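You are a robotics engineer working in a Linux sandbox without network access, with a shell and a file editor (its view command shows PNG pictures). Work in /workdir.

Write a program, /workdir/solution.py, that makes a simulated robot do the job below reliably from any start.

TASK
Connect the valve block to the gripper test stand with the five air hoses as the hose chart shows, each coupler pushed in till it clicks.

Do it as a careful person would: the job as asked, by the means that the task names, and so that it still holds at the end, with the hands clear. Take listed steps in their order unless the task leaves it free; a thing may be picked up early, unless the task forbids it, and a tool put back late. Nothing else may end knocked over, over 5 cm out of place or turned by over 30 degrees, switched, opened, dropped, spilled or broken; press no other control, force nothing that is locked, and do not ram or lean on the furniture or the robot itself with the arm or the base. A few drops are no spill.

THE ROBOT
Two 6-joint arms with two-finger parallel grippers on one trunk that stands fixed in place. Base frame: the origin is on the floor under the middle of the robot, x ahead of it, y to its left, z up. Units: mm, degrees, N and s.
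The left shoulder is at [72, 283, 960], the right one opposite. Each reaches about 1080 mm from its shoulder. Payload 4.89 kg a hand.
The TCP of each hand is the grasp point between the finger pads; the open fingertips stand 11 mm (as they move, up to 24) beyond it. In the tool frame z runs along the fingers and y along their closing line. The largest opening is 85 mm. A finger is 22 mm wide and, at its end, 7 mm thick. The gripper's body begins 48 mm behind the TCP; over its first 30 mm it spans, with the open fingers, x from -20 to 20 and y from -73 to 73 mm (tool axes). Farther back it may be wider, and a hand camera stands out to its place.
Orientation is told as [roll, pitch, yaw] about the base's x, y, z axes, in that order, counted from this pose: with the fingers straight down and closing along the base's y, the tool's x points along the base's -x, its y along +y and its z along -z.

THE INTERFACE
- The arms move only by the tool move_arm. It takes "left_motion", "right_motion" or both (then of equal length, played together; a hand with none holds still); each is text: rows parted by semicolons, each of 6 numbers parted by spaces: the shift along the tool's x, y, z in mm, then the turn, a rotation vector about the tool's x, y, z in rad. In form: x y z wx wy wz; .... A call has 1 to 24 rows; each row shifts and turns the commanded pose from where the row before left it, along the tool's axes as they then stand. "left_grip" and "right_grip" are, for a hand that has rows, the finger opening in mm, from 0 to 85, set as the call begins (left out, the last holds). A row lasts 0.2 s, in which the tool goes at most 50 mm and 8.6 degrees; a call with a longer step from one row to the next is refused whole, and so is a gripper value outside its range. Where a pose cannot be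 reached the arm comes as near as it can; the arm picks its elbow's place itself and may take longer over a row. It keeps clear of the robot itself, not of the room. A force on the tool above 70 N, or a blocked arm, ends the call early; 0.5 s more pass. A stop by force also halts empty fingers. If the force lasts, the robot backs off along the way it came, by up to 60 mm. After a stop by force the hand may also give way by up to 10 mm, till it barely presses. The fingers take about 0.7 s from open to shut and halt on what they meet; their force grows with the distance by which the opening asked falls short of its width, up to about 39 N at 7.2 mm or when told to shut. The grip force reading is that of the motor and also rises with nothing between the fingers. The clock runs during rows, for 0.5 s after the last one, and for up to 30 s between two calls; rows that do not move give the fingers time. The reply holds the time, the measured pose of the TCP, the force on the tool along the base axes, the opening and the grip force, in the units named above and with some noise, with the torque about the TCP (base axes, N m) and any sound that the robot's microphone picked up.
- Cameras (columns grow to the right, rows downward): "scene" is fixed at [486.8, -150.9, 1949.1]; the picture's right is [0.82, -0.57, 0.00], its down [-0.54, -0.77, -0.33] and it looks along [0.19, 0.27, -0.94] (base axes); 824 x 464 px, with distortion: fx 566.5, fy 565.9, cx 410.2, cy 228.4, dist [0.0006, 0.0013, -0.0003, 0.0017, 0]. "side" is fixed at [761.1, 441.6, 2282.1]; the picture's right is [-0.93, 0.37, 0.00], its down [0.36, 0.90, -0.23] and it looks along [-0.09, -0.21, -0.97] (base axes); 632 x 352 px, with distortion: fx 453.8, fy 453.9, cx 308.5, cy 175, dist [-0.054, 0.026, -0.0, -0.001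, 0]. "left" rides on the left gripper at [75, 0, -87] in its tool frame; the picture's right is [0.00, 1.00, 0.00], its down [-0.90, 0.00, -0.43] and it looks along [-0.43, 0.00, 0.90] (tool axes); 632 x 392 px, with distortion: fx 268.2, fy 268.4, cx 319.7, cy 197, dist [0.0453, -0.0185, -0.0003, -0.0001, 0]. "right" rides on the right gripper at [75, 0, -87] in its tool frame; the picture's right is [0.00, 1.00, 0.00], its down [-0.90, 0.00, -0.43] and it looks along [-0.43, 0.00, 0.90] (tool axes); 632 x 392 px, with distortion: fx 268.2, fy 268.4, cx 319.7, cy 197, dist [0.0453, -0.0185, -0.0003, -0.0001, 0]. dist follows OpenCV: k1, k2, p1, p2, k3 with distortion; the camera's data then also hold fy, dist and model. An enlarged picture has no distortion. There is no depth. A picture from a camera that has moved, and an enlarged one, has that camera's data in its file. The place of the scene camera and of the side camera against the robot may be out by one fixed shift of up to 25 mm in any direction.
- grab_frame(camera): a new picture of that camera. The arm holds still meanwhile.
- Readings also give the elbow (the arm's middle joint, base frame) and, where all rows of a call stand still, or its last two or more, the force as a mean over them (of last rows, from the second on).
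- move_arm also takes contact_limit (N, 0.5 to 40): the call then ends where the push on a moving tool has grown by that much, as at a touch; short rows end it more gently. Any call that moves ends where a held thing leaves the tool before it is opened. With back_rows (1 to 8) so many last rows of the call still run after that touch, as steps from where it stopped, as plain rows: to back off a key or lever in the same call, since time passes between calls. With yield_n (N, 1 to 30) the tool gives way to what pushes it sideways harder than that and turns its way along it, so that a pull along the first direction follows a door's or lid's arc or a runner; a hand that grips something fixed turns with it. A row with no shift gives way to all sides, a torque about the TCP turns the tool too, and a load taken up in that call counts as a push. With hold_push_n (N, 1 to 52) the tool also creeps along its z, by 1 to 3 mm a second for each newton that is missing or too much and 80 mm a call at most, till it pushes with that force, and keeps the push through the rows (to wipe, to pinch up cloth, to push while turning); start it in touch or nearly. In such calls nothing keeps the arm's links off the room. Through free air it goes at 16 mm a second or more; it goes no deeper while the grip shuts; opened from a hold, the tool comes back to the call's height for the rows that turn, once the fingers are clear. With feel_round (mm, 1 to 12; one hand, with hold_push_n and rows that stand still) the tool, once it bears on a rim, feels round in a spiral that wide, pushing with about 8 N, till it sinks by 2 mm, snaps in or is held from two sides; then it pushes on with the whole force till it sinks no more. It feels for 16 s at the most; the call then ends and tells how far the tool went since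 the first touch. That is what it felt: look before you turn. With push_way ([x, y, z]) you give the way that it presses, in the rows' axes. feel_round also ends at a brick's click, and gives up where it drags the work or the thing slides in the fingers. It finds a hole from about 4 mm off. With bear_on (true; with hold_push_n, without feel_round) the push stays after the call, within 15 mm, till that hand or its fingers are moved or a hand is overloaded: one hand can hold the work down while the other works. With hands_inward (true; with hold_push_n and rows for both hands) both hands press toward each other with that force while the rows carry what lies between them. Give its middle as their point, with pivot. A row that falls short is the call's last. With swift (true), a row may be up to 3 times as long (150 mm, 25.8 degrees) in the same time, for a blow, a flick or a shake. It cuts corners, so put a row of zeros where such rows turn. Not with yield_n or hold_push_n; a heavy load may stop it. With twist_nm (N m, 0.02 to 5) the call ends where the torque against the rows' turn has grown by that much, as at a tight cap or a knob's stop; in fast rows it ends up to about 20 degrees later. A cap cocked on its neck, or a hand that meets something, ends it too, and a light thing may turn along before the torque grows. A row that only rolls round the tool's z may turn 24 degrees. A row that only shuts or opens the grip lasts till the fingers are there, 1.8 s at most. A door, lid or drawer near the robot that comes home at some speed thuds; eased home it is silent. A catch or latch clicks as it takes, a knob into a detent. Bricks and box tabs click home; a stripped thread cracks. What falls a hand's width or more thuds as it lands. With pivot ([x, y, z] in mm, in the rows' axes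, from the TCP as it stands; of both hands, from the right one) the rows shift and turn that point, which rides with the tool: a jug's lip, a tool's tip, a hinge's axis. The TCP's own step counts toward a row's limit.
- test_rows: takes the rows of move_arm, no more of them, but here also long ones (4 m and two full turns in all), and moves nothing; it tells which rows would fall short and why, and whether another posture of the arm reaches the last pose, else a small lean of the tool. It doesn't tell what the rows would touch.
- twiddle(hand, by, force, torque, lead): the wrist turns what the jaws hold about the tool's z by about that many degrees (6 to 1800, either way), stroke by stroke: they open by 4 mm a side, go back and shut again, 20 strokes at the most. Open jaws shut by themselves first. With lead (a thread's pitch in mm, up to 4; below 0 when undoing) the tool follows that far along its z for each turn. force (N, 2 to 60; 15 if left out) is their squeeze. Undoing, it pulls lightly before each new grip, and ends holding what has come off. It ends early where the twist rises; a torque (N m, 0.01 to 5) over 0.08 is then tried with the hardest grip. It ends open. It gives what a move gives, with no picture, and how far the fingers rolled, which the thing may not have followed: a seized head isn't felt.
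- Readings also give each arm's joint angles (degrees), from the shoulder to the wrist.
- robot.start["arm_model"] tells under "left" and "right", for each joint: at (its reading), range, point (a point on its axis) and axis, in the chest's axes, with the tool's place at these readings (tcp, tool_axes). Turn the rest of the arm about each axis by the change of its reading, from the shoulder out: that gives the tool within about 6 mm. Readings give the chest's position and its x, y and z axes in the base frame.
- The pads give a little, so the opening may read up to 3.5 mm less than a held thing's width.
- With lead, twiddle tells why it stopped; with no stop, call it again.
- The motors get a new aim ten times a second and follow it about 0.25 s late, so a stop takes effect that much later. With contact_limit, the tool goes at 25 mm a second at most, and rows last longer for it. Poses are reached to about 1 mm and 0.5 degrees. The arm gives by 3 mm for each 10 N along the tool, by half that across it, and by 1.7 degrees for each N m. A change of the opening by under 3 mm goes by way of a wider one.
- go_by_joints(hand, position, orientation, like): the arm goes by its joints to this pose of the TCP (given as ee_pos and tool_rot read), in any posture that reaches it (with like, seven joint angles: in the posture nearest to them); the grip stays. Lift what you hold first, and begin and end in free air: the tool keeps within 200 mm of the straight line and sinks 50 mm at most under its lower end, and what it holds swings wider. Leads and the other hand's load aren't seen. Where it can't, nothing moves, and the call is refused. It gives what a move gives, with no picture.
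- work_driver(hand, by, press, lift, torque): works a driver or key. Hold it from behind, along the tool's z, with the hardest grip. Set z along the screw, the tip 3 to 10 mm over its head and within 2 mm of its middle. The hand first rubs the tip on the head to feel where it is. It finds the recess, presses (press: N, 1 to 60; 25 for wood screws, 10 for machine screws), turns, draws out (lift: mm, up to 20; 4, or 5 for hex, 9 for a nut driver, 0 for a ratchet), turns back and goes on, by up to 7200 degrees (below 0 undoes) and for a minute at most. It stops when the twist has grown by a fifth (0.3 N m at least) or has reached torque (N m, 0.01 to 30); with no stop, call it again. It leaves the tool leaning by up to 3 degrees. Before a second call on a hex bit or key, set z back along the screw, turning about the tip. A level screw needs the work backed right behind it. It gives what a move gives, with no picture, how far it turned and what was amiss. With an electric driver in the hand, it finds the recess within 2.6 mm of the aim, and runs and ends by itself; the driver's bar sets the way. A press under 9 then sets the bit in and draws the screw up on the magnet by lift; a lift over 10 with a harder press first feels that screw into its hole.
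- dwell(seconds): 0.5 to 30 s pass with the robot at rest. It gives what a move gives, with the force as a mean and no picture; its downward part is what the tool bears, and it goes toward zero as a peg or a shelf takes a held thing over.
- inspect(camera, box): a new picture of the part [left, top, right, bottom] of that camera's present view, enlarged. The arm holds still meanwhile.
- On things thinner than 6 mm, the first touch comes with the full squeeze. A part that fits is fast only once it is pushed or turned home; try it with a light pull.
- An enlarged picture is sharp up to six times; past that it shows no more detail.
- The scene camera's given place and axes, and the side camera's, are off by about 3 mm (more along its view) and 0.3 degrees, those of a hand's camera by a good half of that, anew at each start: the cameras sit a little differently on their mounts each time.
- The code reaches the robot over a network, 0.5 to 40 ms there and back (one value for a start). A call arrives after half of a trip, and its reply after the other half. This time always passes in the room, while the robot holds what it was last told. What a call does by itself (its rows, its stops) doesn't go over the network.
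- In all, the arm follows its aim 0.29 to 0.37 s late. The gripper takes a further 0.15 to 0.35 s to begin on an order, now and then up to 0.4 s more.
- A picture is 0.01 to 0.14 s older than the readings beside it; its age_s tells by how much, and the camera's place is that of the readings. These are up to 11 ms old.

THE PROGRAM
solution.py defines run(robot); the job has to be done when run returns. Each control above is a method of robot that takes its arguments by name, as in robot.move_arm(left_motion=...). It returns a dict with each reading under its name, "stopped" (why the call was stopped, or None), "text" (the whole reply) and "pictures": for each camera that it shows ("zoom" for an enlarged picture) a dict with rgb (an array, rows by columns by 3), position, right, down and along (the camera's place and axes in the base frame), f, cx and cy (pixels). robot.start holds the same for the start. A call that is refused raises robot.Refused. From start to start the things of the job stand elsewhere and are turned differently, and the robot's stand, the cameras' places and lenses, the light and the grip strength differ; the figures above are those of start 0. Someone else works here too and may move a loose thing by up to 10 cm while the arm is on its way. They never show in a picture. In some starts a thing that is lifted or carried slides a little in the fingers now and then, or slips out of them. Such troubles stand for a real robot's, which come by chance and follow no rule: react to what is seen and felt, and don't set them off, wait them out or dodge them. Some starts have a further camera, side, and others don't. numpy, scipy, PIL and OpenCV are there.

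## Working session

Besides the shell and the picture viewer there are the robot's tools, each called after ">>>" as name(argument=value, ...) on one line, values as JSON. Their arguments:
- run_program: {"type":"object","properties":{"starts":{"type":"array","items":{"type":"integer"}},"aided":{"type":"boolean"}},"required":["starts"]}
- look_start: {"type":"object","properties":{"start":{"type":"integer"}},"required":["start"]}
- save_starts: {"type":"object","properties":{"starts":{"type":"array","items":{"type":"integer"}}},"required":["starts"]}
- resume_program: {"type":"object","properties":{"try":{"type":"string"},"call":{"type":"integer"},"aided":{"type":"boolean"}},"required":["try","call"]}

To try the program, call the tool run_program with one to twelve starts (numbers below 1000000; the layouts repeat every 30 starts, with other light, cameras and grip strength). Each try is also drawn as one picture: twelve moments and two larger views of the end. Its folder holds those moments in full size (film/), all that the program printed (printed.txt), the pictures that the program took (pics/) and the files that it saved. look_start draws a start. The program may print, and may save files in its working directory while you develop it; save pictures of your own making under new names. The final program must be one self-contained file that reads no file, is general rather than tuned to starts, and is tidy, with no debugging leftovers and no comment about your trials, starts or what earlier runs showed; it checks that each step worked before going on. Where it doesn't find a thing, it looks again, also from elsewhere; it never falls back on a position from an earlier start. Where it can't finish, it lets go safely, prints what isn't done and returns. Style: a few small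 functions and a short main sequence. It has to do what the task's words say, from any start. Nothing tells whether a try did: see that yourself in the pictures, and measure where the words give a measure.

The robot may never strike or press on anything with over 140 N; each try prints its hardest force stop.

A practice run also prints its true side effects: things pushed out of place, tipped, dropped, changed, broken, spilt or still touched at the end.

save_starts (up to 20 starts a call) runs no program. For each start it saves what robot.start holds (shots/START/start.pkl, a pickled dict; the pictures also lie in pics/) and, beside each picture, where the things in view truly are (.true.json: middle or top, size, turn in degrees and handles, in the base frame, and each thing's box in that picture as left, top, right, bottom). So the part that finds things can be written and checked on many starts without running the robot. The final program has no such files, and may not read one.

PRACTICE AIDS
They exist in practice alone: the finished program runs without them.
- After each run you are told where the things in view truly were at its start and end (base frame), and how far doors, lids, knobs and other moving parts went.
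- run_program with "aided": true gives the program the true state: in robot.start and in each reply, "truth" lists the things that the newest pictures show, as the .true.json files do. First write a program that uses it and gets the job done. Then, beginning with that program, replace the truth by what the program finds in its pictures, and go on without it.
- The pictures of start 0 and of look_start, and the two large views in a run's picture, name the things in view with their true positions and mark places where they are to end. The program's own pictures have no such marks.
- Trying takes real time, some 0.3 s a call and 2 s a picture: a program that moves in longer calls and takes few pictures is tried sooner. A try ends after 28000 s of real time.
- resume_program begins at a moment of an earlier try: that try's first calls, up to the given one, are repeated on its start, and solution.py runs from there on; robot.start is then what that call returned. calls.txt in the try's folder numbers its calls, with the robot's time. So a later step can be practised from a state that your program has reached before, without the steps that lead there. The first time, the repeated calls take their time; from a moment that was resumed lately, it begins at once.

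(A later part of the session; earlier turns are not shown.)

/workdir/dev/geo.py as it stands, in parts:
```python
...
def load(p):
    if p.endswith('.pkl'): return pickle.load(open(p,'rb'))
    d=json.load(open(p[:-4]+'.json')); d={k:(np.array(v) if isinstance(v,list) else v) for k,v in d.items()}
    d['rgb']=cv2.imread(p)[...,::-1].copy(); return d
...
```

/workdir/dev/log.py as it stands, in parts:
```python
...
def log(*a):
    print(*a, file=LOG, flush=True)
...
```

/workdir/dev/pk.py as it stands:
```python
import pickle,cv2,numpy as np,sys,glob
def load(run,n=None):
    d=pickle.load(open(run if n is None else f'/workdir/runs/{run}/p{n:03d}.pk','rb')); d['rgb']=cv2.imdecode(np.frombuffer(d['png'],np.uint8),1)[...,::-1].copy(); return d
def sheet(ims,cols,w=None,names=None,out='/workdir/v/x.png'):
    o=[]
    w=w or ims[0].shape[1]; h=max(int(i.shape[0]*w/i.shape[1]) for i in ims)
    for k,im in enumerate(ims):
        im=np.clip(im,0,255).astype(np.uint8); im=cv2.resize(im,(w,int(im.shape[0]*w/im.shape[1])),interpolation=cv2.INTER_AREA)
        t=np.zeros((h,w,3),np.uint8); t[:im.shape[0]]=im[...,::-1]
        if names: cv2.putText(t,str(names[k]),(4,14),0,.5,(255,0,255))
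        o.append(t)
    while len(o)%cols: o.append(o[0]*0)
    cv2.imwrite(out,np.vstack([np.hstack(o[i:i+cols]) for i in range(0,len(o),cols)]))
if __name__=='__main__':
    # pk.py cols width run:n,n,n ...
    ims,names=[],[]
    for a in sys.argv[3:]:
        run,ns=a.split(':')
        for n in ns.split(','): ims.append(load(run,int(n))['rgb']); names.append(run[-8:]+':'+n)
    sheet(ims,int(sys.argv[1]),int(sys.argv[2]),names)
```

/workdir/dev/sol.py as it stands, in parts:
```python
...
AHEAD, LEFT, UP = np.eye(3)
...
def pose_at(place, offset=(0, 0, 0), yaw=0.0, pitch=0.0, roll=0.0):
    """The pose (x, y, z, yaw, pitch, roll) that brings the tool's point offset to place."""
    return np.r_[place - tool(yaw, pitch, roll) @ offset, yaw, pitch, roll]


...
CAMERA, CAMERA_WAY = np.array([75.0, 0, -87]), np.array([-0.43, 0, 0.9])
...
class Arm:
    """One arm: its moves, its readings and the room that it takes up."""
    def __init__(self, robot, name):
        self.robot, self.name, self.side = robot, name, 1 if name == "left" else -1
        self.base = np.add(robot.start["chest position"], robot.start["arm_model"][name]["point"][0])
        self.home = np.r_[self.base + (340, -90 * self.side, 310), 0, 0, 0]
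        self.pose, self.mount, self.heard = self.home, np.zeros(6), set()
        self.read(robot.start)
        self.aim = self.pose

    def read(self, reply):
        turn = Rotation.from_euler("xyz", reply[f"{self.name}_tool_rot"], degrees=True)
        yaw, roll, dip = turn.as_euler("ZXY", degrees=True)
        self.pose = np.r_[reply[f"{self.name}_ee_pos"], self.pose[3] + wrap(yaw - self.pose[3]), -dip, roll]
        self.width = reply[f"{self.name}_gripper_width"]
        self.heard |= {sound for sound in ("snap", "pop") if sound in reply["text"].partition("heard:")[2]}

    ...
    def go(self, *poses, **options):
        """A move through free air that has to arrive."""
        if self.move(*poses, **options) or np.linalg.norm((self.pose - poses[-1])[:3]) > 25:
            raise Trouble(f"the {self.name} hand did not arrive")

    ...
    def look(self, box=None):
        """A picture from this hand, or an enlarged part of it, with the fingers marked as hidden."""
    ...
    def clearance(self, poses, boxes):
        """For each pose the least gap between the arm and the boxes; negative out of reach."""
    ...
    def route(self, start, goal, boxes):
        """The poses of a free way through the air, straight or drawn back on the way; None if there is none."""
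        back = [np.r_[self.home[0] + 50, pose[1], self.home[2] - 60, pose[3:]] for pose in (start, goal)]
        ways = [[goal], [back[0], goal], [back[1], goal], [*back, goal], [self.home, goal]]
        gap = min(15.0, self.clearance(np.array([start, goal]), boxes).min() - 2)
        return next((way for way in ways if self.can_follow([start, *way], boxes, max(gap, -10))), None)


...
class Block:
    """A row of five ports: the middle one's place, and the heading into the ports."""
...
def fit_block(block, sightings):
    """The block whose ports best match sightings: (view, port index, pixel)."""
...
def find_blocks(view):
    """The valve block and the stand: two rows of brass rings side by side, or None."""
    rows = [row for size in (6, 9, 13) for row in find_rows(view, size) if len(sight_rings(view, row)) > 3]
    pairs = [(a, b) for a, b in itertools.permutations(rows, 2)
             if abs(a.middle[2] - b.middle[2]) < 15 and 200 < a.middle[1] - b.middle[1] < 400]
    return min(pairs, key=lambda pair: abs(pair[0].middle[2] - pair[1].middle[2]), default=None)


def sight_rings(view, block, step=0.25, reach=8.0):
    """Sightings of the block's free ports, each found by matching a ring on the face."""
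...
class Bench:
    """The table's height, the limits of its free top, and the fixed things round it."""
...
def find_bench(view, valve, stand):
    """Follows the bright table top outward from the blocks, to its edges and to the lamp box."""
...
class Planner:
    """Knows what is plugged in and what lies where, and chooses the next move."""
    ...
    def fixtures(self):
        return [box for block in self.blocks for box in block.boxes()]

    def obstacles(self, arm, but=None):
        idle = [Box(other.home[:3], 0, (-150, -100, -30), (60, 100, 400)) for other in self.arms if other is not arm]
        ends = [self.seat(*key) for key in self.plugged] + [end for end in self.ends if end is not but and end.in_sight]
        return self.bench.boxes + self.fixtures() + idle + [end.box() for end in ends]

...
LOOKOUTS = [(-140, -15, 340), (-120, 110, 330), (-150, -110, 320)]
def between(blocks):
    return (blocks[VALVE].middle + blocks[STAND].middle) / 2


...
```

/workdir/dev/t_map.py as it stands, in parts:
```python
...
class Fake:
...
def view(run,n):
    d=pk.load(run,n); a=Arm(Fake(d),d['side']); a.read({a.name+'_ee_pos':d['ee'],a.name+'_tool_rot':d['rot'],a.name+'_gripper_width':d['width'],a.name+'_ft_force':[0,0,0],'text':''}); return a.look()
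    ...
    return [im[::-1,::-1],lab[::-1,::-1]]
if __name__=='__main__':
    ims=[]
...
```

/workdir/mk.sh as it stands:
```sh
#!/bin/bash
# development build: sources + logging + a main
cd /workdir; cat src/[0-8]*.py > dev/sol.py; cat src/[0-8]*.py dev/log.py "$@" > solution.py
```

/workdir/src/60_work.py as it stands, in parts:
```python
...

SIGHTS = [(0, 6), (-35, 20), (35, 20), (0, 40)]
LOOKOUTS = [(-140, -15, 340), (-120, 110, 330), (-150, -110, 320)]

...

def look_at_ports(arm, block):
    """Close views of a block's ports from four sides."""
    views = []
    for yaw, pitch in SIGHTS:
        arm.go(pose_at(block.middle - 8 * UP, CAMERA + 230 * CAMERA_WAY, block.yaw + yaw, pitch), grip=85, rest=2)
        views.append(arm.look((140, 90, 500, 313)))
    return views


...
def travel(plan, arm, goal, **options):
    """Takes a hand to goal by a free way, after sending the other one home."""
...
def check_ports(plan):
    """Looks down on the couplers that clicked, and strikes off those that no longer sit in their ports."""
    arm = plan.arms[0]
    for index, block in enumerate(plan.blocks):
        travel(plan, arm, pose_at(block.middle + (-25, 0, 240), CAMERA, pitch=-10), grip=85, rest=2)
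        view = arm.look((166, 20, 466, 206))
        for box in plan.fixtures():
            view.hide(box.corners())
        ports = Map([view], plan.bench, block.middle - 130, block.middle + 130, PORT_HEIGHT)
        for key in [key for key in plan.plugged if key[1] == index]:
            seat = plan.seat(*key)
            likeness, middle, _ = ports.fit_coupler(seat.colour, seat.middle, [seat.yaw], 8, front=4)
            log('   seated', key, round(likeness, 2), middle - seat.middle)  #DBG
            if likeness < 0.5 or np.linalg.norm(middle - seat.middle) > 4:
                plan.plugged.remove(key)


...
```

```bash
cd /workdir && cat > dev/t_x.py <<'EOF'
import sys; sys.path.insert(0,'dev')
from t_map import *
run='012_start17'; f=view(run,1); bl=[fit_block(b,sight_rings(f,b)) for b in find_blocks(f)]
bench=find_bench(view(run,7),*bl)
arms=[Arm(Fake(None),n) for n in ('left','right')]
plan=Planner(arms,bl,bench,{})
for dx in (0,50,100):
  for dy in (0,50,100):
    for off,pitch in [((-25,0,240),-10),((-40,0,220),0),((-70,0,200),0),((-40,0,200),0)]:
      o=[]
      for b in bl:
        pose=pose_at(b.middle+off+np.array([dx,dy,0]),CAMERA,pitch=pitch)
        boxes=[replace(x,origin=x.origin+(dx,dy,0)) for x in bench.boxes+plan.fixtures()]+plan.obstacles(arms[0])[-1:]
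        c=[arms[0].clearance(pose[None],[x])[0] for x in boxes]; o.append((round(min(c)),int(np.argmin(c))))
      print(dx,dy,off,pitch,o)
EOF
python dev/t_x.py; ls runs/016_start17/*.pk | tail -3; grep -c . runs/016_start17/log.txt; grep "picture" runs/016_start17/log.txt | tail -8
```

```text
0 0 (-25, 0, 240) -10 [(17, 3), (-100, 0)]
0 0 (-40, 0, 220) 0 [(35, 3), (-100, 0)]
0 0 (-70, 0, 200) 0 [(25, 6), (25, 9)]
0 0 (-40, 0, 200) 0 [(25, 6), (-100, 0)]
0 50 (-25, 0, 240) -10 [(17, 3), (-100, 0)]
0 50 (-40, 0, 220) 0 [(35, 3), (35, 3)]
0 50 (-70, 0, 200) 0 [(25, 6), (25, 9)]
0 50 (-40, 0, 200) 0 [(25, 6), (25, 9)]
0 100 (-25, 0, 240) -10 [(17, 3), (-100, 0)]
0 100 (-40, 0, 220) 0 [(35, 3), (35, 3)]
0 100 (-70, 0, 200) 0 [(25, 6), (25, 9)]
0 100 (-40, 0, 200) 0 [(25, 6), (25, 9)]
50 0 (-25, 0, 240) -10 [(-100, 0), (-100, 0)]
50 0 (-40, 0, 220) 0 [(35, 3), (-100, 0)]
50 0 (-70, 0, 200) 0 [(25, 6), (-100, 0)]
50 0 (-40, 0, 200) 0 [(25, 6), (-100, 0)]
50 50 (-25, 0, 240) -10 [(17, 3), (-100, 0)]
50 50 (-40, 0, 220) 0 [(35, 3), (-100, 0)]
50 50 (-70, 0, 200) 0 [(25, 6), (-100, 0)]
50 50 (-40, 0, 200) 0 [(25, 6), (-100, 0)]
50 100 (-25, 0, 240) -10 [(17, 3), (-100, 0)]
50 100 (-40, 0, 220) 0 [(35, 3), (-100, 0)]
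50 100 (-70, 0, 200) 0 [(25, 6), (25, 9)]
50 100 (-40, 0, 200) 0 [(25, 6), (-100, 0)]
100 0 (-25, 0, 240) -10 [(-100, 0), (-100, 0)]
100 0 (-40, 0, 220) 0 [(-100, 0), (-100, 0)]
100 0 (-70, 0, 200) 0 [(25, 6), (-100, 0)]
100 0 (-40, 0, 200) 0 [(25, 6), (-100, 0)]
100 50 (-25, 0, 240) -10 [(-100, 0), (-100, 0)]
100 50 (-40, 0, 220) 0 [(35, 3), (-100, 0)]
100 50 (-70, 0, 200) 0 [(25, 6), (-100, 0)]
100 50 (-40, 0, 200) 0 [(25, 6), (-100, 0)]
100 100 (-25, 0, 240) -10 [(-100, 0), (-100, 0)]
100 100 (-40, 0, 220) 0 [(35, 3), (-100, 0)]
100 100 (-70, 0, 200) 0 [(25, 6), (-100, 0)]
100 100 (-40, 0, 200) 0 [(25, 6), (-100, 0)]
runs/016_start17/p079.pk
runs/016_start17/p080.pk
runs/016_start17/p081.pk
398
  [257] picture 74 left [255, 195, 385, 300]
  [259] picture 75 left [255, 195, 385, 300]
  [266] picture 76 left [0, 0, 330, 290]
  [267] picture 77 left [302, 0, 632, 290]
  [269] picture 78 left None
  [275] picture 79 left [255, 195, 385, 300]
  [277] picture 80 left [255, 195, 385, 300]
  [285] picture 81 left [166, 20, 466, 206]
```

```bash
cd /workdir && python - <<'EOF'
import re
p='src/60_work.py'; s=open(p).read()
s=s.replace('''def look_at_ports(arm, block):
    """Close views of a block's ports from four sides."""
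    views = []
    for yaw, pitch in SIGHTS:
        arm.go(pose_at(block.middle - 8 * UP, CAMERA + 230 * CAMERA_WAY, block.yaw + yaw, pitch), grip=85, rest=2)
        views.append(arm.look((140, 90, 500, 313)))
    return views
''','''def facing(block, yaw, pitch):
    """The pose from which the hand's camera has a block's ports in the middle of its picture."""
    return pose_at(block.middle - 8 * UP, CAMERA + 230 * CAMERA_WAY, block.yaw + yaw, pitch)


def look_at_ports(arm, block):
    """Close views of a block's ports from four sides."""
    views = []
    for sight in SIGHTS:
        arm.go(facing(block, *sight), grip=85, rest=2)
        views.append(arm.look(MIDDLE_OF_PICTURE))
    return views
''')
s=s.replace('''SIGHTS = [(0, 6), (-35, 20), (35, 20), (0, 40)]
''','''SIGHTS, MIDDLE_OF_PICTURE = [(0, 6), (-35, 20), (35, 20), (0, 40)], (140, 90, 500, 313)
''')
s=s.replace('''        travel(plan, arm, pose_at(block.middle + (-25, 0, 240), CAMERA, pitch=-10), grip=85, rest=2)
        view = arm.look((166, 20, 466, 206))
''','''        travel(plan, arm, facing(block, *SIGHTS[0]), grip=85, rest=2)
        view = arm.look(MIDDLE_OF_PICTURE)
''')
open(p,'w').write(s)
EOF
cat > dev/sm.py <<'EOF'
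# short summary of runs: sm.py 017
import sys,glob,re
for d in sorted(glob.glob(f'runs/{sys.argv[1]}_start*'),key=lambda d:int(d.split('start')[1])):
    L=open(d+'/log.txt').read().split('\n')
    moves=[l for l in L if l.startswith('MOVE')]
    kind=lambda l:'P' if 'to None' in l else ('s' if 'behind 2.0' in l else 'h')
    seq=''
    for l in L:
        if l.startswith('MOVE'): seq+=kind(l)
        elif l.startswith('TROUBLE'): seq+='!'
        elif l.startswith('   felt'): seq+='f'
        elif l.startswith('   pushed on'): seq+='o'
        elif 'left the tool' in l: seq+='(slip)'
        elif 'heard' in l and 'pop' in l.partition('heard')[2]: seq+='(pop)'
        elif 'heard' in l and 'thud' in l.partition('heard')[2]: seq+='(thud)'
    tr=[l[8:] for l in L if l.startswith('TROUBLE')]
    seated=[float(re.search(r'\) (-?[\d.]+)',l).group(1)) for l in L if l.startswith('   seated')]
    print(d[5:],seq,'|',tr,'| seated',len(seated),min(seated,default=0),[l for l in L if l.startswith(('STOPPED','DONE'))],open(d+'/printed.txt').read()[-300:].strip())
EOF
./mk.sh; python dev/sm.py 016
```

```text
016_start17 PssPPPhPPsPPsPP | [] | seated 5 0.84 ['STOPPED the left hand has no free way', 'DONE 10 {}'] 
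```

>>> run_program(starts=[24,25,26,27,28,29,30,31,32,33,34,35])

```text
start 24: the program ran to its end; ended at 53 s after 34 calls; force stops 0; side effects: none; picture: runs/017_start24/film.png
truly, at the start (base frame, mm): green air hose middle [763.0, 402.0, 863.0]; green coupler middle [891.0, 440.0, 866.0], turned -89.0 degrees; green coupler middle [892.0, 368.0, 866.0], turned -89.0 degrees; red air hose middle [591.0, 188.0, 863.0]; red coupler middle [706.0, 254.0, 866.0], turned -75.0 degrees; red coupler middle [724.0, 185.0, 866.0], turned -75.0 degrees; black air hose middle [625.0, 90.0, 863.0]; black coupler middle [748.0, 141.0, 866.0], turned -83.0 degrees; black coupler middle [757.0, 70.0, 866.0], turned -83.0 degrees; blue air hose middle [620.0, -121.0, 863.0]; blue coupler middle [743.0, -51.0, 866.0], turned -74.0 degrees; blue coupler middle [744.0, -123.0, 866.0], turned -74.0 degrees; yellow air hose middle [569.0, -227.0, 863.0]; yellow coupler middle [675.0, -170.0, 866.0], turned -84.0 degrees; yellow coupler middle [714.0, -236.0, 866.0], turned -85.0 degrees
truly, at the end (base frame, mm): green air hose middle [763.0, 402.0, 863.0]; green coupler middle [891.0, 440.0, 866.0], turned -89.0 degrees; green coupler middle [892.0, 368.0, 866.0], turned -89.0 degrees; red air hose middle [591.0, 188.0, 863.0]; red coupler middle [706.0, 254.0, 866.0], turned -75.0 degrees; red coupler middle [724.0, 185.0, 866.0], turned -75.0 degrees; black air hose middle [625.0, 90.0, 863.0]; black coupler middle [748.0, 141.0, 866.0], turned -83.0 degrees; black coupler middle [757.0, 70.0, 866.0], turned -83.0 degrees; blue air hose middle [620.0, -121.0, 863.0]; blue coupler middle [743.0, -51.0, 866.0], turned -74.0 degrees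; blue coupler middle [744.0, -123.0, 866.0], turned -74.0 degrees; yellow air hose middle [569.0, -227.0, 863.0]; yellow coupler middle [675.0, -170.0, 866.0], turned -84.0 degrees; yellow coupler middle [714.0, -236.0, 866.0], turned -85.0 degrees

start 25: the program ran to its end; ended at 54 s after 34 calls; force stops 0; side effects: none; picture: runs/017_start25/film.png
truly, at the start (base frame, mm): green air hose middle [726.0, 485.0, 863.0]; green coupler middle [859.0, 499.0, 866.0], turned -100.0 degrees; green coupler middle [847.0, 428.0, 866.0], turned -100.0 degrees; red air hose middle [655.0, 282.0, 863.0]; red coupler middle [786.0, 341.0, 866.0], turned -79.0 degrees; red coupler middle [771.0, 278.0, 866.0], turned -70.0 degrees; black air hose middle [686.0, 186.0, 864.0]; black coupler middle [811.0, 151.0, 866.0], turned -119.0 degrees; black coupler middle [789.0, 105.0, 866.0], turned -115.0 degrees; blue air hose middle [560.0, 73.0, 863.0]; blue coupler middle [683.0, 123.0, 866.0], turned -84.0 degrees; blue coupler middle [691.0, 52.0, 866.0], turned -84.0 degrees; yellow air hose middle [722.0, -274.0, 863.0]; yellow coupler middle [829.0, -195.0, 866.0], turned -70.0 degrees; yellow coupler middle [854.0, -263.0, 866.0], turned -70.0 degrees
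truly, at the end (base frame, mm): green air hose middle [726.0, 485.0, 863.0]; green coupler middle [859.0, 499.0, 866.0], turned -100.0 degrees; green coupler middle [847.0, 428.0, 866.0], turned -100.0 degrees; red air hose middle [655.0, 282.0, 863.0]; red coupler middle [786.0, 341.0, 866.0], turned -79.0 degrees; red coupler middle [771.0, 278.0, 866.0], turned -70.0 degrees; black air hose middle [686.0, 186.0, 864.0]; black coupler middle [811.0, 151.0, 866.0], turned -119.0 degrees; black coupler middle [789.0, 105.0, 866.0], turned -115.0 degrees; blue air hose middle [560.0, 73.0, 863.0]; blue coupler middle [683.0, 123.0, 866.0], turned -84.0 degrees; blue coupler middle [691.0, 52.0, 866.0], turned -84.0 degrees; yellow air hose middle [722.0, -274.0, 863.0]; yellow coupler middle [829.0, -195.0, 866.0], turned -70.0 degrees; yellow coupler middle [854.0, -263.0, 866.0], turned -70.0 degrees; beige lamp supply middle [740.0, -430.0, 1015.0], turned -90.0 degrees

start 26: the program ran to its end; ended at 52 s after 34 calls; force stops 0; side effects: none; picture: runs/017_start26/film.png
truly, at the start (base frame, mm): green air hose middle [602.0, 347.0, 863.0]; green coupler middle [730.0, 387.0, 866.0], turned -88.0 degrees; green coupler middle [732.0, 315.0, 866.0], turned -88.0 degrees; red air hose middle [617.0, 157.0, 863.0]; red coupler middle [735.0, 218.0, 866.0], turned -79.0 degrees; red coupler middle [750.0, 148.0, 866.0], turned -79.0 degrees; black air hose middle [541.0, 135.0, 863.0]; black coupler middle [672.0, 162.0, 866.0], turned -95.0 degrees; black coupler middle [666.0, 88.0, 866.0], turned -94.0 degrees; blue air hose middle [617.0, 59.0, 864.0]; blue coupler middle [745.0, 87.0, 866.0], turned -93.0 degrees; blue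 coupler middle [741.0, 15.0, 866.0], turned -93.0 degrees; yellow air hose middle [672.0, -163.0, 863.0]; yellow coupler middle [803.0, -137.0, 866.0], turned -95.0 degrees; yellow coupler middle [797.0, -209.0, 866.0], turned -95.0 degrees
truly, at the end (base frame, mm): green air hose middle [602.0, 347.0, 863.0]; green coupler middle [730.0, 387.0, 866.0], turned -88.0 degrees; green coupler middle [732.0, 315.0, 866.0], turned -88.0 degrees; red air hose middle [617.0, 157.0, 863.0]; red coupler middle [735.0, 218.0, 866.0], turned -79.0 degrees; red coupler middle [750.0, 148.0, 866.0], turned -79.0 degrees; black air hose middle [541.0, 135.0, 863.0]; black coupler middle [672.0, 162.0, 866.0], turned -95.0 degrees; black coupler middle [666.0, 88.0, 866.0], turned -94.0 degrees; blue air hose middle [617.0, 59.0, 864.0]; blue coupler middle [745.0, 87.0, 866.0], turned -93.0 degrees; blue coupler middle [741.0, 15.0, 866.0], turned -93.0 degrees; yellow air hose middle [672.0, -163.0, 863.0]; yellow coupler middle [803.0, -137.0, 866.0], turned -95.0 degrees; yellow coupler middle [797.0, -209.0, 866.0], turned -95.0 degrees

start 27: the program ran to its end; ended at 53 s after 34 calls; force stops 0; side effects: none; picture: runs/017_start27/film.png
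truly, at the start (base frame, mm): green air hose middle [588.0, 312.0, 863.0]; green coupler middle [702.0, 380.0, 866.0], turned -75.0 degrees; green coupler middle [721.0, 311.0, 866.0], turned -75.0 degrees; red air hose middle [657.0, 175.0, 863.0]; red coupler middle [758.0, 262.0, 866.0], turned -65.0 degrees; red coupler middle [789.0, 197.0, 866.0], turned -65.0 degrees; black air hose middle [654.0, 60.0, 863.0]; black coupler middle [785.0, 81.0, 866.0], turned -96.0 degrees; black coupler middle [777.0, 10.0, 866.0], turned -97.0 degrees; blue air hose middle [601.0, -90.0, 863.0]; blue coupler middle [694.0, 4.0, 866.0], turned -61.0 degrees; blue coupler middle [730.0, -57.0, 866.0], turned -60.0 degrees; yellow air hose middle [561.0, -168.0, 864.0]; yellow coupler middle [663.0, -83.0, 866.0], turned -65.0 degrees; yellow coupler middle [693.0, -148.0, 866.0], turned -65.0 degrees
truly, at the end (base frame, mm): green air hose middle [588.0, 312.0, 863.0]; green coupler middle [702.0, 380.0, 866.0], turned -75.0 degrees; green coupler middle [721.0, 311.0, 866.0], turned -75.0 degrees; red air hose middle [657.0, 175.0, 863.0]; red coupler middle [758.0, 262.0, 866.0], turned -65.0 degrees; red coupler middle [789.0, 197.0, 866.0], turned -65.0 degrees; black air hose middle [654.0, 60.0, 863.0]; black coupler middle [785.0, 81.0, 866.0], turned -96.0 degrees; black coupler middle [777.0, 10.0, 866.0], turned -97.0 degrees; blue air hose middle [601.0, -90.0, 863.0]; blue coupler middle [694.0, 4.0, 866.0], turned -61.0 degrees; blue coupler middle [730.0, -57.0, 866.0], turned -60.0 degrees; yellow air hose middle [561.0, -168.0, 864.0]; yellow coupler middle [663.0, -83.0, 866.0], turned -65.0 degrees; yellow coupler middle [693.0, -148.0, 866.0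], turned -65.0 degrees

start 28: the program ran to its end; ended at 54 s after 34 calls; force stops 0; side effects: none; picture: runs/017_start28/film.png
truly, at the start (base frame, mm): green air hose middle [562.0, 383.0, 863.0]; green coupler middle [668.0, 463.0, 866.0], turned -68.0 degrees; green coupler middle [694.0, 396.0, 866.0], turned -68.0 degrees; red air hose middle [664.0, 274.0, 863.0]; red coupler middle [764.0, 362.0, 866.0], turned -64.0 degrees; red coupler middle [795.0, 297.0, 866.0], turned -64.0 degrees; black air hose middle [663.0, 91.0, 864.0]; black coupler middle [764.0, 185.0, 866.0], turned -65.0 degrees; black coupler middle [791.0, 114.0, 866.0], turned -59.0 degrees; blue air hose middle [582.0, 67.0, 863.0]; blue coupler middle [665.0, 167.0, 866.0], turned -56.0 degrees; blue coupler middle [709.0, 114.0, 866.0], turned -57.0 degrees; yellow air hose middle [686.0, -24.0, 863.0]; yellow coupler middle [815.0, -61.0, 866.0], turned -122.0 degrees; yellow coupler middle [777.0, -122.0, 866.0], turned -122.0 degrees
truly, at the end (base frame, mm): green air hose middle [562.0, 383.0, 863.0]; green coupler middle [668.0, 463.0, 866.0], turned -68.0 degrees; green coupler middle [694.0, 396.0, 866.0], turned -68.0 degrees; red air hose middle [664.0, 274.0, 863.0]; red coupler middle [764.0, 362.0, 866.0], turned -64.0 degrees; red coupler middle [795.0, 297.0, 866.0], turned -64.0 degrees; black air hose middle [663.0, 91.0, 864.0]; black coupler middle [764.0, 185.0, 866.0], turned -65.0 degrees; black coupler middle [791.0, 114.0, 866.0], turned -59.0 degrees; blue air hose middle [582.0, 67.0, 863.0]; blue coupler middle [665.0, 167.0, 866.0], turned -56.0 degrees; blue coupler middle [709.0, 114.0, 866.0], turned -57.0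 degrees; yellow air hose middle [686.0, -24.0, 863.0]; yellow coupler middle [815.0, -61.0, 866.0], turned -122.0 degrees; yellow coupler middle [777.0, -122.0, 866.0], turned -122.0 degrees; beige lamp supply middle [740.0, -380.0, 1015.0], turned -90.0 degrees

start 29: the program ran to its end; ended at 790 s after 464 calls; force stops 0; side effects: none; picture: runs/017_start29/film.png
truly, at the start (base frame, mm): green air hose middle [544.0, 526.0, 863.0]; green coupler middle [676.0, 538.0, 866.0], turned -100.0 degrees; green coupler middle [663.0, 467.0, 866.0], turned -100.0 degrees; red air hose middle [531.0, 297.0, 863.0]; red coupler middle [648.0, 359.0, 866.0], turned -78.0 degrees; red coupler middle [664.0, 289.0, 866.0], turned -78.0 degrees; black air hose middle [473.0, 174.0, 863.0]; black coupler middle [598.0, 218.0, 866.0], turned -86.0 degrees; black coupler middle [603.0, 146.0, 866.0], turned -86.0 degrees; blue air hose middle [578.0, 94.0, 863.0]; blue coupler middle [703.0, 145.0, 866.0], turned -87.0 degrees; blue coupler middle [707.0, 73.0, 866.0], turned -87.0 degrees; yellow air hose middle [526.0, -154.0, 863.0]; yellow coupler middle [632.0, -74.0, 866.0], turned -69.0 degrees; yellow coupler middle [659.0, -141.0, 866.0], turned -69.0 degrees
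truly, at the end (base frame, mm): green air hose middle [631.0, 116.0, 889.0]; green coupler middle [732.0, 270.0, 910.0], turned -90.0 degrees; green coupler middle [732.0, -40.0, 910.0], turned -90.0 degrees; red air hose middle [633.0, 225.0, 888.0]; red coupler middle [732.0, 390.0, 910.0], turned -89.0 degrees; red coupler middle [732.0, 80.0, 910.0], turned -90.0 degrees; black air hose middle [624.0, 168.0, 884.0]; black coupler middle [732.0, 230.0, 910.0], turned -91.0 degrees; black coupler middle [732.0, 40.0, 910.0], turned -90.0 degrees; blue air hose middle [616.0, 219.0, 882.0]; blue coupler middle [729.0, 348.0, 909.0], turned -86.0 degrees; blue coupler middle [732.0, 120.0, 909.0], turned -90.0 degrees; yellow air hose middle [631.0, 155.0, 888.0]; yellow coupler middle [732.0, 310.0, 910.0], turned -90.0 degrees; yellow coupler middle [732.0, 0.0, 910.0], turned -90.0 degrees; beige lamp supply middle [640.0, -380.0, 1015.0], turned -90.0 degrees

start 30: the program ran to its end; ended at 52 s after 34 calls; force stops 0; side effects: none; picture: runs/017_start30/film.png
truly, at the start (base frame, mm): green air hose middle [739.0, 338.0, 863.0]; green coupler middle [830.0, 435.0, 866.0], turned -59.0 degrees; green coupler middle [867.0, 373.0, 866.0], turned -59.0 degrees; red air hose middle [678.0, 173.0, 863.0]; red coupler middle [794.0, 240.0, 866.0], turned -74.0 degrees; red coupler middle [810.0, 171.0, 866.0], turned -83.0 degrees; black air hose middle [667.0, 88.0, 864.0]; black coupler middle [799.0, 99.0, 866.0], turned -99.0 degrees; black coupler middle [786.0, 28.0, 866.0], turned -103.0 degrees; blue air hose middle [549.0, -38.0, 862.0]; blue coupler middle [672.0, 13.0, 866.0], turned -83.0 degrees; blue coupler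 middle [681.0, -59.0, 866.0], turned -83.0 degrees; yellow air hose middle [761.0, -315.0, 863.0]; yellow coupler middle [865.0, -232.0, 866.0], turned -67.0 degrees; yellow coupler middle [893.0, -298.0, 866.0], turned -67.0 degrees
truly, at the end (base frame, mm): green air hose middle [739.0, 338.0, 863.0]; green coupler middle [830.0, 435.0, 866.0], turned -59.0 degrees; green coupler middle [867.0, 373.0, 866.0], turned -59.0 degrees; red air hose middle [678.0, 173.0, 863.0]; red coupler middle [794.0, 240.0, 866.0], turned -74.0 degrees; red coupler middle [810.0, 171.0, 866.0], turned -83.0 degrees; black air hose middle [667.0, 88.0, 864.0]; black coupler middle [799.0, 99.0, 866.0], turned -99.0 degrees; black coupler middle [786.0, 28.0, 866.0], turned -103.0 degrees; blue air hose middle [549.0, -38.0, 862.0]; blue coupler middle [672.0, 13.0, 866.0], turned -83.0 degrees; blue coupler middle [681.0, -59.0, 866.0], turned -83.0 degrees; yellow air hose middle [761.0, -315.0, 863.0]; yellow coupler middle [865.0, -232.0, 866.0], turned -67.0 degrees; yellow coupler middle [893.0, -298.0, 866.0], turned -67.0 degrees

start 31: the program ran to its end; ended at 54 s after 34 calls; force stops 0; side effects: none; picture: runs/017_start31/film.png
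truly, at the start (base frame, mm): green air hose middle [660.0, 475.0, 863.0]; green coupler middle [791.0, 498.0, 866.0], turned -96.0 degrees; green coupler middle [783.0, 426.0, 866.0], turned -96.0 degrees; red air hose middle [626.0, 230.0, 863.0]; red coupler middle [749.0, 282.0, 866.0], turned -83.0 degrees; red coupler middle [758.0, 210.0, 866.0], turned -83.0 degrees; black air hose middle [665.0, 110.0, 863.0]; black coupler middle [793.0, 144.0, 866.0], turned -91.0 degrees; black coupler middle [793.0, 72.0, 866.0], turned -91.0 degrees; blue air hose middle [620.0, -62.0, 863.0]; blue coupler middle [731.0, 12.0, 866.0], turned -72.0 degrees; blue coupler middle [753.0, -57.0, 866.0], turned -72.0 degrees; yellow air hose middle [658.0, -233.0, 863.0]; yellow coupler middle [745.0, -133.0, 866.0], turned -57.0 degrees; yellow coupler middle [785.0, -193.0, 866.0], turned -57.0 degrees
truly, at the end (base frame, mm): green air hose middle [660.0, 475.0, 863.0]; green coupler middle [791.0, 498.0, 866.0], turned -96.0 degrees; green coupler middle [783.0, 426.0, 866.0], turned -96.0 degrees; red air hose middle [626.0, 230.0, 863.0]; red coupler middle [749.0, 282.0, 866.0], turned -83.0 degrees; red coupler middle [758.0, 210.0, 866.0], turned -83.0 degrees; black air hose middle [665.0, 110.0, 863.0]; black coupler middle [793.0, 144.0, 866.0], turned -91.0 degrees; black coupler middle [793.0, 72.0, 866.0], turned -91.0 degrees; blue air hose middle [620.0, -62.0, 863.0]; blue coupler middle [731.0, 12.0, 866.0], turned -72.0 degrees; blue coupler middle [753.0, -57.0, 866.0], turned -72.0 degrees; yellow air hose middle [658.0, -233.0, 863.0]; yellow coupler middle [745.0, -133.0, 866.0], turned -57.0 degrees; yellow coupler middle [785.0, -193.0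, 866.0], turned -57.0 degrees; beige lamp supply middle [740.0, -430.0, 1015.0], turned -90.0 degrees

start 32: the program ran to its end; ended at 471 s after 270 calls; force stops 0; side effects: none; picture: runs/017_start32/film.png
truly, at the start (base frame, mm): green air hose middle [568.0, 445.0, 863.0]; green coupler middle [701.0, 455.0, 866.0], turned -102.0 degrees; green coupler middle [686.0, 384.0, 866.0], turned -102.0 degrees; red air hose middle [567.0, 256.0, 863.0]; red coupler middle [695.0, 287.0, 866.0], turned -89.0 degrees; red coupler middle [695.0, 221.0, 866.0], turned -93.0 degrees; black air hose middle [586.0, 153.0, 863.0]; black coupler middle [717.0, 177.0, 866.0], turned -88.0 degrees; black coupler middle [709.0, 108.0, 866.0], turned -97.0 degrees; blue air hose middle [539.0, -6.0, 863.0]; blue coupler middle [671.0, 8.0, 866.0], turned -100.0 degrees; blue coupler middle [658.0, -63.0, 866.0], turned -100.0 degrees; yellow air hose middle [498.0, -210.0, 862.0]; yellow coupler middle [612.0, -141.0, 866.0], turned -74.0 degrees; yellow coupler middle [632.0, -210.0, 866.0], turned -74.0 degrees
truly, at the end (base frame, mm): green air hose middle [642.0, 58.0, 876.0]; green coupler middle [656.0, 272.0, 866.0], turned -22.0 degrees; green coupler middle [782.0, -90.0, 910.0], turned -90.0 degrees; red air hose middle [684.0, 172.0, 887.0]; red coupler middle [782.0, 340.0, 910.0], turned -90.0 degrees; red coupler middle [782.0, 30.0, 910.0], turned -90.0 degrees; black air hose middle [670.0, 105.0, 882.0]; black coupler middle [782.0, 180.0, 910.0], turned -90.0 degrees; black coupler middle [782.0, -10.0, 910.0], turned -90.0 degrees; blue air hose middle [666.0, 185.0, 886.0]; blue coupler middle [782.0, 300.0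, 910.0], turned -90.0 degrees; blue coupler middle [782.0, 70.0, 910.0], turned -90.0 degrees; yellow air hose middle [680.0, 105.0, 890.0]; yellow coupler middle [782.0, 260.0, 910.0], turned -90.0 degrees; yellow coupler middle [782.0, -50.0, 910.0], turned -90.0 degrees; beige lamp supply middle [690.0, -430.0, 1015.0], turned -90.0 degrees

start 33: the program ran to its end; ended at 53 s after 34 calls; force stops 0; side effects: none; picture: runs/017_start33/film.png
truly, at the start (base frame, mm): green air hose middle [572.0, 310.0, 863.0]; green coupler middle [668.0, 402.0, 866.0], turned -62.0 degrees; green coupler middle [702.0, 339.0, 866.0], turned -62.0 degrees; red air hose middle [658.0, 183.0, 863.0]; red coupler middle [763.0, 265.0, 866.0], turned -67.0 degrees; red coupler middle [790.0, 199.0, 866.0], turned -67.0 degrees; black air hose middle [628.0, 73.0, 863.0]; black coupler middle [755.0, 111.0, 866.0], turned -89.0 degrees; black coupler middle [757.0, 39.0, 866.0], turned -89.0 degrees; blue air hose middle [619.0, -129.0, 863.0]; blue coupler middle [735.0, -64.0, 866.0], turned -77.0 degrees; blue coupler middle [751.0, -134.0, 866.0], turned -77.0 degrees; yellow air hose middle [556.0, -289.0, 863.0]; yellow coupler middle [650.0, -195.0, 866.0], turned -60.0 degrees; yellow coupler middle [686.0, -257.0, 866.0], turned -60.0 degrees
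truly, at the end (base frame, mm): green air hose middle [572.0, 310.0, 863.0]; green coupler middle [668.0, 402.0, 866.0], turned -62.0 degrees; green coupler middle [702.0, 339.0, 866.0], turned -62.0 degrees; red air hose middle [658.0, 183.0, 863.0]; red coupler middle [763.0, 265.0, 866.0], turned -67.0 degrees; red coupler middle [790.0, 199.0, 866.0], turned -67.0 degrees; black air hose middle [628.0, 73.0, 863.0]; black coupler middle [755.0, 111.0, 866.0], turned -89.0 degrees; black coupler middle [757.0, 39.0, 866.0], turned -89.0 degrees; blue air hose middle [619.0, -129.0, 863.0]; blue coupler middle [735.0, -64.0, 866.0], turned -77.0 degrees; blue coupler middle [751.0, -134.0, 866.0], turned -77.0 degrees; yellow air hose middle [556.0, -289.0, 863.0]; yellow coupler middle [650.0, -195.0, 866.0], turned -60.0 degrees; yellow coupler middle [686.0, -257.0, 866.0], turned -60.0 degrees

start 34: the program ran to its end; ended at 55 s after 34 calls; force stops 0; side effects: none; picture: runs/017_start34/film.png
truly, at the start (base frame, mm): green air hose middle [630.0, 370.0, 863.0]; green coupler middle [742.0, 442.0, 866.0], turned -73.0 degrees; green coupler middle [763.0, 373.0, 866.0], turned -73.0 degrees; red air hose middle [658.0, 221.0, 863.0]; red coupler middle [790.0, 233.0, 866.0], turned -100.0 degrees; red coupler middle [778.0, 162.0, 866.0], turned -100.0 degrees; black air hose middle [680.0, 74.0, 863.0]; black coupler middle [813.0, 67.0, 866.0], turned -109.0 degrees; black coupler middle [790.0, -1.0, 866.0], turned -109.0 degrees; blue air hose middle [670.0, -98.0, 863.0]; blue coupler middle [798.0, -62.0, 866.0], turned -90.0 degrees; blue coupler middle [798.0, -134.0, 866.0], turned -90.0 degrees; yellow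 air hose middle [547.0, -262.0, 862.0]; yellow coupler middle [669.0, -210.0, 866.0], turned -82.0 degrees; yellow coupler middle [679.0, -281.0, 866.0], turned -82.0 degrees
truly, at the end (base frame, mm): green air hose middle [630.0, 370.0, 863.0]; green coupler middle [742.0, 442.0, 866.0], turned -73.0 degrees; green coupler middle [763.0, 373.0, 866.0], turned -73.0 degrees; red air hose middle [658.0, 221.0, 863.0]; red coupler middle [790.0, 233.0, 866.0], turned -100.0 degrees; red coupler middle [778.0, 162.0, 866.0], turned -100.0 degrees; black air hose middle [680.0, 74.0, 863.0]; black coupler middle [813.0, 67.0, 866.0], turned -109.0 degrees; black coupler middle [790.0, -1.0, 866.0], turned -109.0 degrees; blue air hose middle [670.0, -98.0, 863.0]; blue coupler middle [798.0, -62.0, 866.0], turned -90.0 degrees; blue coupler middle [798.0, -134.0, 866.0], turned -90.0 degrees; yellow air hose middle [547.0, -262.0, 862.0]; yellow coupler middle [669.0, -210.0, 866.0], turned -82.0 degrees; yellow coupler middle [679.0, -281.0, 866.0], turned -82.0 degrees

start 35: the program ran to its end; ended at 55 s after 34 calls; force stops 0; side effects: none; picture: runs/017_start35/film.png
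truly, at the start (base frame, mm): green air hose middle [707.0, 370.0, 863.0]; green coupler middle [819.0, 442.0, 866.0], turned -73.0 degrees; green coupler middle [840.0, 373.0, 866.0], turned -73.0 degrees; red air hose middle [658.0, 201.0, 863.0]; red coupler middle [790.0, 220.0, 866.0], turned -97.0 degrees; red coupler middle [780.0, 148.0, 866.0], turned -97.0 degrees; black air hose middle [650.0, 16.0, 863.0]; black coupler middle [762.0, 88.0, 866.0], turned -73.0 degrees; black coupler middle [783.0, 20.0, 866.0], turned -73.0 degrees; blue air hose middle [621.0, -103.0, 863.0]; blue coupler middle [754.0, -72.0, 866.0], turned -92.0 degrees; blue coupler middle [744.0, -144.0, 866.0], turned -89.0 degrees; yellow air hose middle [545.0, -191.0, 862.0]; yellow coupler middle [677.0, -160.0, 866.0], turned -91.0 degrees; yellow coupler middle [669.0, -224.0, 866.0], turned -90.0 degrees
truly, at the end (base frame, mm): green air hose middle [707.0, 370.0, 863.0]; green coupler middle [819.0, 442.0, 866.0], turned -73.0 degrees; green coupler middle [840.0, 373.0, 866.0], turned -73.0 degrees; red air hose middle [658.0, 201.0, 863.0]; red coupler middle [790.0, 220.0, 866.0], turned -97.0 degrees; red coupler middle [780.0, 148.0, 866.0], turned -97.0 degrees; black air hose middle [650.0, 16.0, 863.0]; black coupler middle [762.0, 88.0, 866.0], turned -73.0 degrees; black coupler middle [783.0, 20.0, 866.0], turned -73.0 degrees; blue air hose middle [621.0, -103.0, 863.0]; blue coupler middle [754.0, -72.0, 866.0], turned -92.0 degrees; blue coupler middle [744.0, -144.0, 866.0], turned -89.0 degrees; yellow air hose middle [545.0, -191.0, 862.0]; yellow coupler middle [677.0, -160.0, 866.0], turned -91.0 degrees; yellow coupler middle [669.0, -224.0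, 866.0], turned -90.0 degrees
```

```bash
cd /workdir; python dev/sm.py 017; tail -4 runs/017_start24/log.txt | cut -c1-250
```

```text
017_start24  | [] | seated 0 0 ['STOPPED the left hand has no free way', 'DONE 0 {}'] 
017_start25  | [] | seated 0 0 ['STOPPED the left hand has no free way', 'DONE 0 {}'] 
017_start26  | [] | seated 0 0 ['STOPPED the left hand has no free way', 'DONE 0 {}'] 
017_start27  | [] | seated 0 0 ['STOPPED the left hand has no free way', 'DONE 0 {}'] 
017_start28  | [] | seated 0 0 ['STOPPED the left hand has no free way', 'DONE 0 {}'] 
017_start29 PPP!hsPPPPssPPssPPhh!hhhh!h!h! | ['it does not lie as expected', 'it does not lie as expected', 'it does not lie as expected', 'it does not lie as expected', 'it does not lie as expected'] | seated 10 0.46 ['STOPPED no way was found to get at the remaining ends', "DONE 4 {('black', 1): 1, ('blue', 0): 4}"] 
017_start30  | [] | seated 0 0 ['STOPPED the left hand has no free way', 'DONE 0 {}'] 
017_start31  | [] | seated 0 0 ['STOPPED the left hand has no free way', 'DONE 0 {}'] 
017_start32 PPPsPPPssPPssP | [] | seated 0 0 ['STOPPED the left hand has no free way', 'DONE 9 {}'] 
017_start33  | [] | seated 0 0 ['STOPPED the left hand has no free way', 'DONE 0 {}'] 
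017_start34  | [] | seated 0 0 ['STOPPED the left hand has no free way', 'DONE 0 {}'] 
017_start35  | [] | seated 0 0 ['STOPPED the left hand has no free way', 'DONE 0 {}'] 
  [33] t=52 r rows=13  [402.1, -329.7, 1270.4] [0.0, -0.1, 0.2] f [-0.4, -0.4, 0.3] w 85.0 0.0 head pan, tilt: [4.8, 41.5]
STOPPED the left hand has no free way
  [34] t=53 l rows=2  [400.5, 329.9, 1270.6] [0.1, -0.3, 0.0] f [-0.4, 0.5, -0.6] w 4.8 0.1 head pan, tilt: [4.8, 41.5]
DONE 0 {}
```

```bash
cd /workdir && cat > dev/t_reach.py <<'EOF'
import sys; sys.path.insert(0,'dev')
from t_map import *
run='012_start17'; f=view(run,1); bl0=[fit_block(b,sight_rings(f,b)) for b in find_blocks(f)]
bench0=find_bench(view(run,7),*bl0)
arms=[Arm(Fake(None),n) for n in ('left','right')]
def world(dx,dy):
    d=np.array([dx,dy,0.]); bl=[Block(b.middle+d,b.yaw) for b in bl0]
    bench=Bench(bench0.height,bench0.front+dx,bench0.back+dx,bench0.right+dy,bench0.left+dy,[replace(x,origin=x.origin+d) for x in bench0.boxes])
    return Planner(arms,bl,bench,{})
def table(name,fn,arm=0):
    o=[]
    for dx in (0,50,100):
        for dy in (0,50,100):
            plan=world(dx,dy); pose=fn(plan); boxes=plan.obstacles(arms[arm])
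            c=[arms[arm].clearance(pose[None],[x])[0] for x in boxes]; r=arms[arm].route(arms[arm].home,pose,boxes)
            o.append(f'{min(c):4.0f}/{int(np.argmin(c)):<2d}{len(r or [])}')
    print(f'{name:28s}',*o)
if __name__=='__main__':
  for off in LOOKOUTS+[(-165,-15,300),(-170,-15,320),(-180,-15,330),(-170,110,320),(-190,-100,300)]: table(f'look {off}',lambda p:pose_at(between(p.blocks)+off,pitch=-5))
  for b in (0,1):
    for s in SIGHTS: table(f'sight {b} {s}',lambda p:facing(p.blocks[b],*s))
  for s in SIGHTS: table(f'right sight {s}',lambda p:facing(p.blocks[1],*s),1)
  for off in [(-180, 0, 235), (-180, 70, 250), (-180, -70, 250), (-240, 0, 260)]: table(f'chart {off}',lambda p:pose_at(between(p.blocks)+off,pitch=60))
  for s in (0,1000,2001,30002): 
    d=pickle.load(open(f'shots/{s}/start.pkl','rb')); print(d['chest position'],d['arm_model']['left']['point'][0])
EOF
python dev/t_reach.py
```

```text
look (-140, -15, 340)          69/4 1   69/4 1   69/4 1 -100/0 0   69/4 1   69/4 1 -100/0 0 -100/0 0 -100/0 0
look (-120, 110, 330)         150/2 1  180/3 1  180/3 1  157/2 1  180/3 1  180/3 1 -100/0 0  180/3 1  180/3 1
look (-150, -110, 320)         17/4 1   17/4 1   17/4 1 -100/0 0 -100/0 0   17/4 1 -100/0 0 -100/0 0 -100/0 0
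look (-165, -15, 300)          82/4 1   82/4 1   82/4 1   82/4 1   82/4 1   82/4 1   82/4 1   82/4 1   82/4 1
look (-170, -15, 320)          85/4 1   85/4 1   85/4 1   85/4 1   85/4 1   85/4 1 -100/0 0   85/4 1   85/4 1
look (-180, -15, 330)          92/4 1   92/4 1   92/4 1   92/4 1   92/4 1   92/4 1 -100/0 0   92/4 1   92/4 1
look (-170, 110, 320)         142/2 1  182/2 1  196/4 1  150/2 1  186/2 1  196/4 1  157/2 1  190/2 1  196/4 1
look (-190, -100, 300)         58/4 1   58/4 1   58/4 1   58/4 1   58/4 1   58/4 1 -100/0 0   58/4 1   58/4 1
sight 0 (0, 6)                 38/6 1   38/6 1   38/6 1   38/6 1   38/6 1   38/6 1   38/6 1   38/6 1   38/6 1
sight 0 (-35, 20)              37/6 1   37/6 1   37/6 1   37/6 1   37/6 1   37/6 1   37/6 1   37/6 1   37/6 1
sight 0 (35, 20)               37/6 1   37/6 1   37/6 1   37/6 1   37/6 1   37/6 1   37/6 1   37/6 1   37/6 1
sight 0 (0, 40)                77/5 1   77/5 1   77/5 1   77/5 1   77/5 1   77/5 1   77/5 1   77/5 1   77/5 1
sight 1 (0, 6)                 38/9 1   38/9 1   38/9 1   38/9 1   38/9 1   38/9 1 -100/0 0   38/9 1   38/9 1
sight 1 (-35, 20)              37/9 1   37/9 1   37/9 1   37/9 1   37/9 1   37/9 1   37/9 1   37/9 1   37/9 1
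sight 1 (35, 20)               37/9 1   37/9 1   37/9 1   37/9 1   37/9 1   37/9 1 -100/0 0   37/9 1   37/9 1
sight 1 (0, 40)                77/8 1   77/8 1   77/8 1   77/8 1   77/8 1   77/8 1   77/8 1   77/8 1   77/8 1
right sight (0, 6)             38/9 1   38/9 1   38/9 1   38/9 1   38/9 1   38/9 1   38/9 1   38/9 1   38/9 1
right sight (-35, 20)          37/9 1   37/9 1   37/9 1   37/9 1   37/9 1   37/9 1   37/9 1   37/9 1   37/9 1
right sight (35, 20)           37/9 1   37/9 1   37/9 1   37/9 1   37/9 1   37/9 1   37/9 1   37/9 1   37/9 1
right sight (0, 40)            77/8 1   77/8 1   67/0 1   77/8 1   77/8 1   67/0 1   77/8 1   77/8 1   67/0 1
chart (-180, 0, 235)          148/2 1  179/2 1  217/2 1  163/2 1  194/2 1  227/6 1  175/2 1  206/2 1  227/6 1
chart (-180, 70, 250)         120/2 1  163/2 1  215/2 1  135/2 1  175/2 1  222/2 1  147/2 1  185/2 1  228/2 1
chart (-180, -70, 250)        178/2 1  203/2 1  232/2 1  192/2 1  218/2 1  232/4 1  193/111  230/2 1  232/4 1
chart (-240, 0, 260)          118/2 1  149/2 1  190/2 1  138/2 1  169/2 1  209/2 1  154/2 1  186/2 1  224/2 1
[0.0, -0.1, 960.1] [60.0, 420.0, 0.0]
[0.0, 0.0, 960.0] [60.0, 420.0, 0.0]
[-0.0, -0.0, 959.9] [60.0, 420.0, 0.0]
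[0.0, -0.0, 960.1] [60.0, 420.0, 0.0]
```

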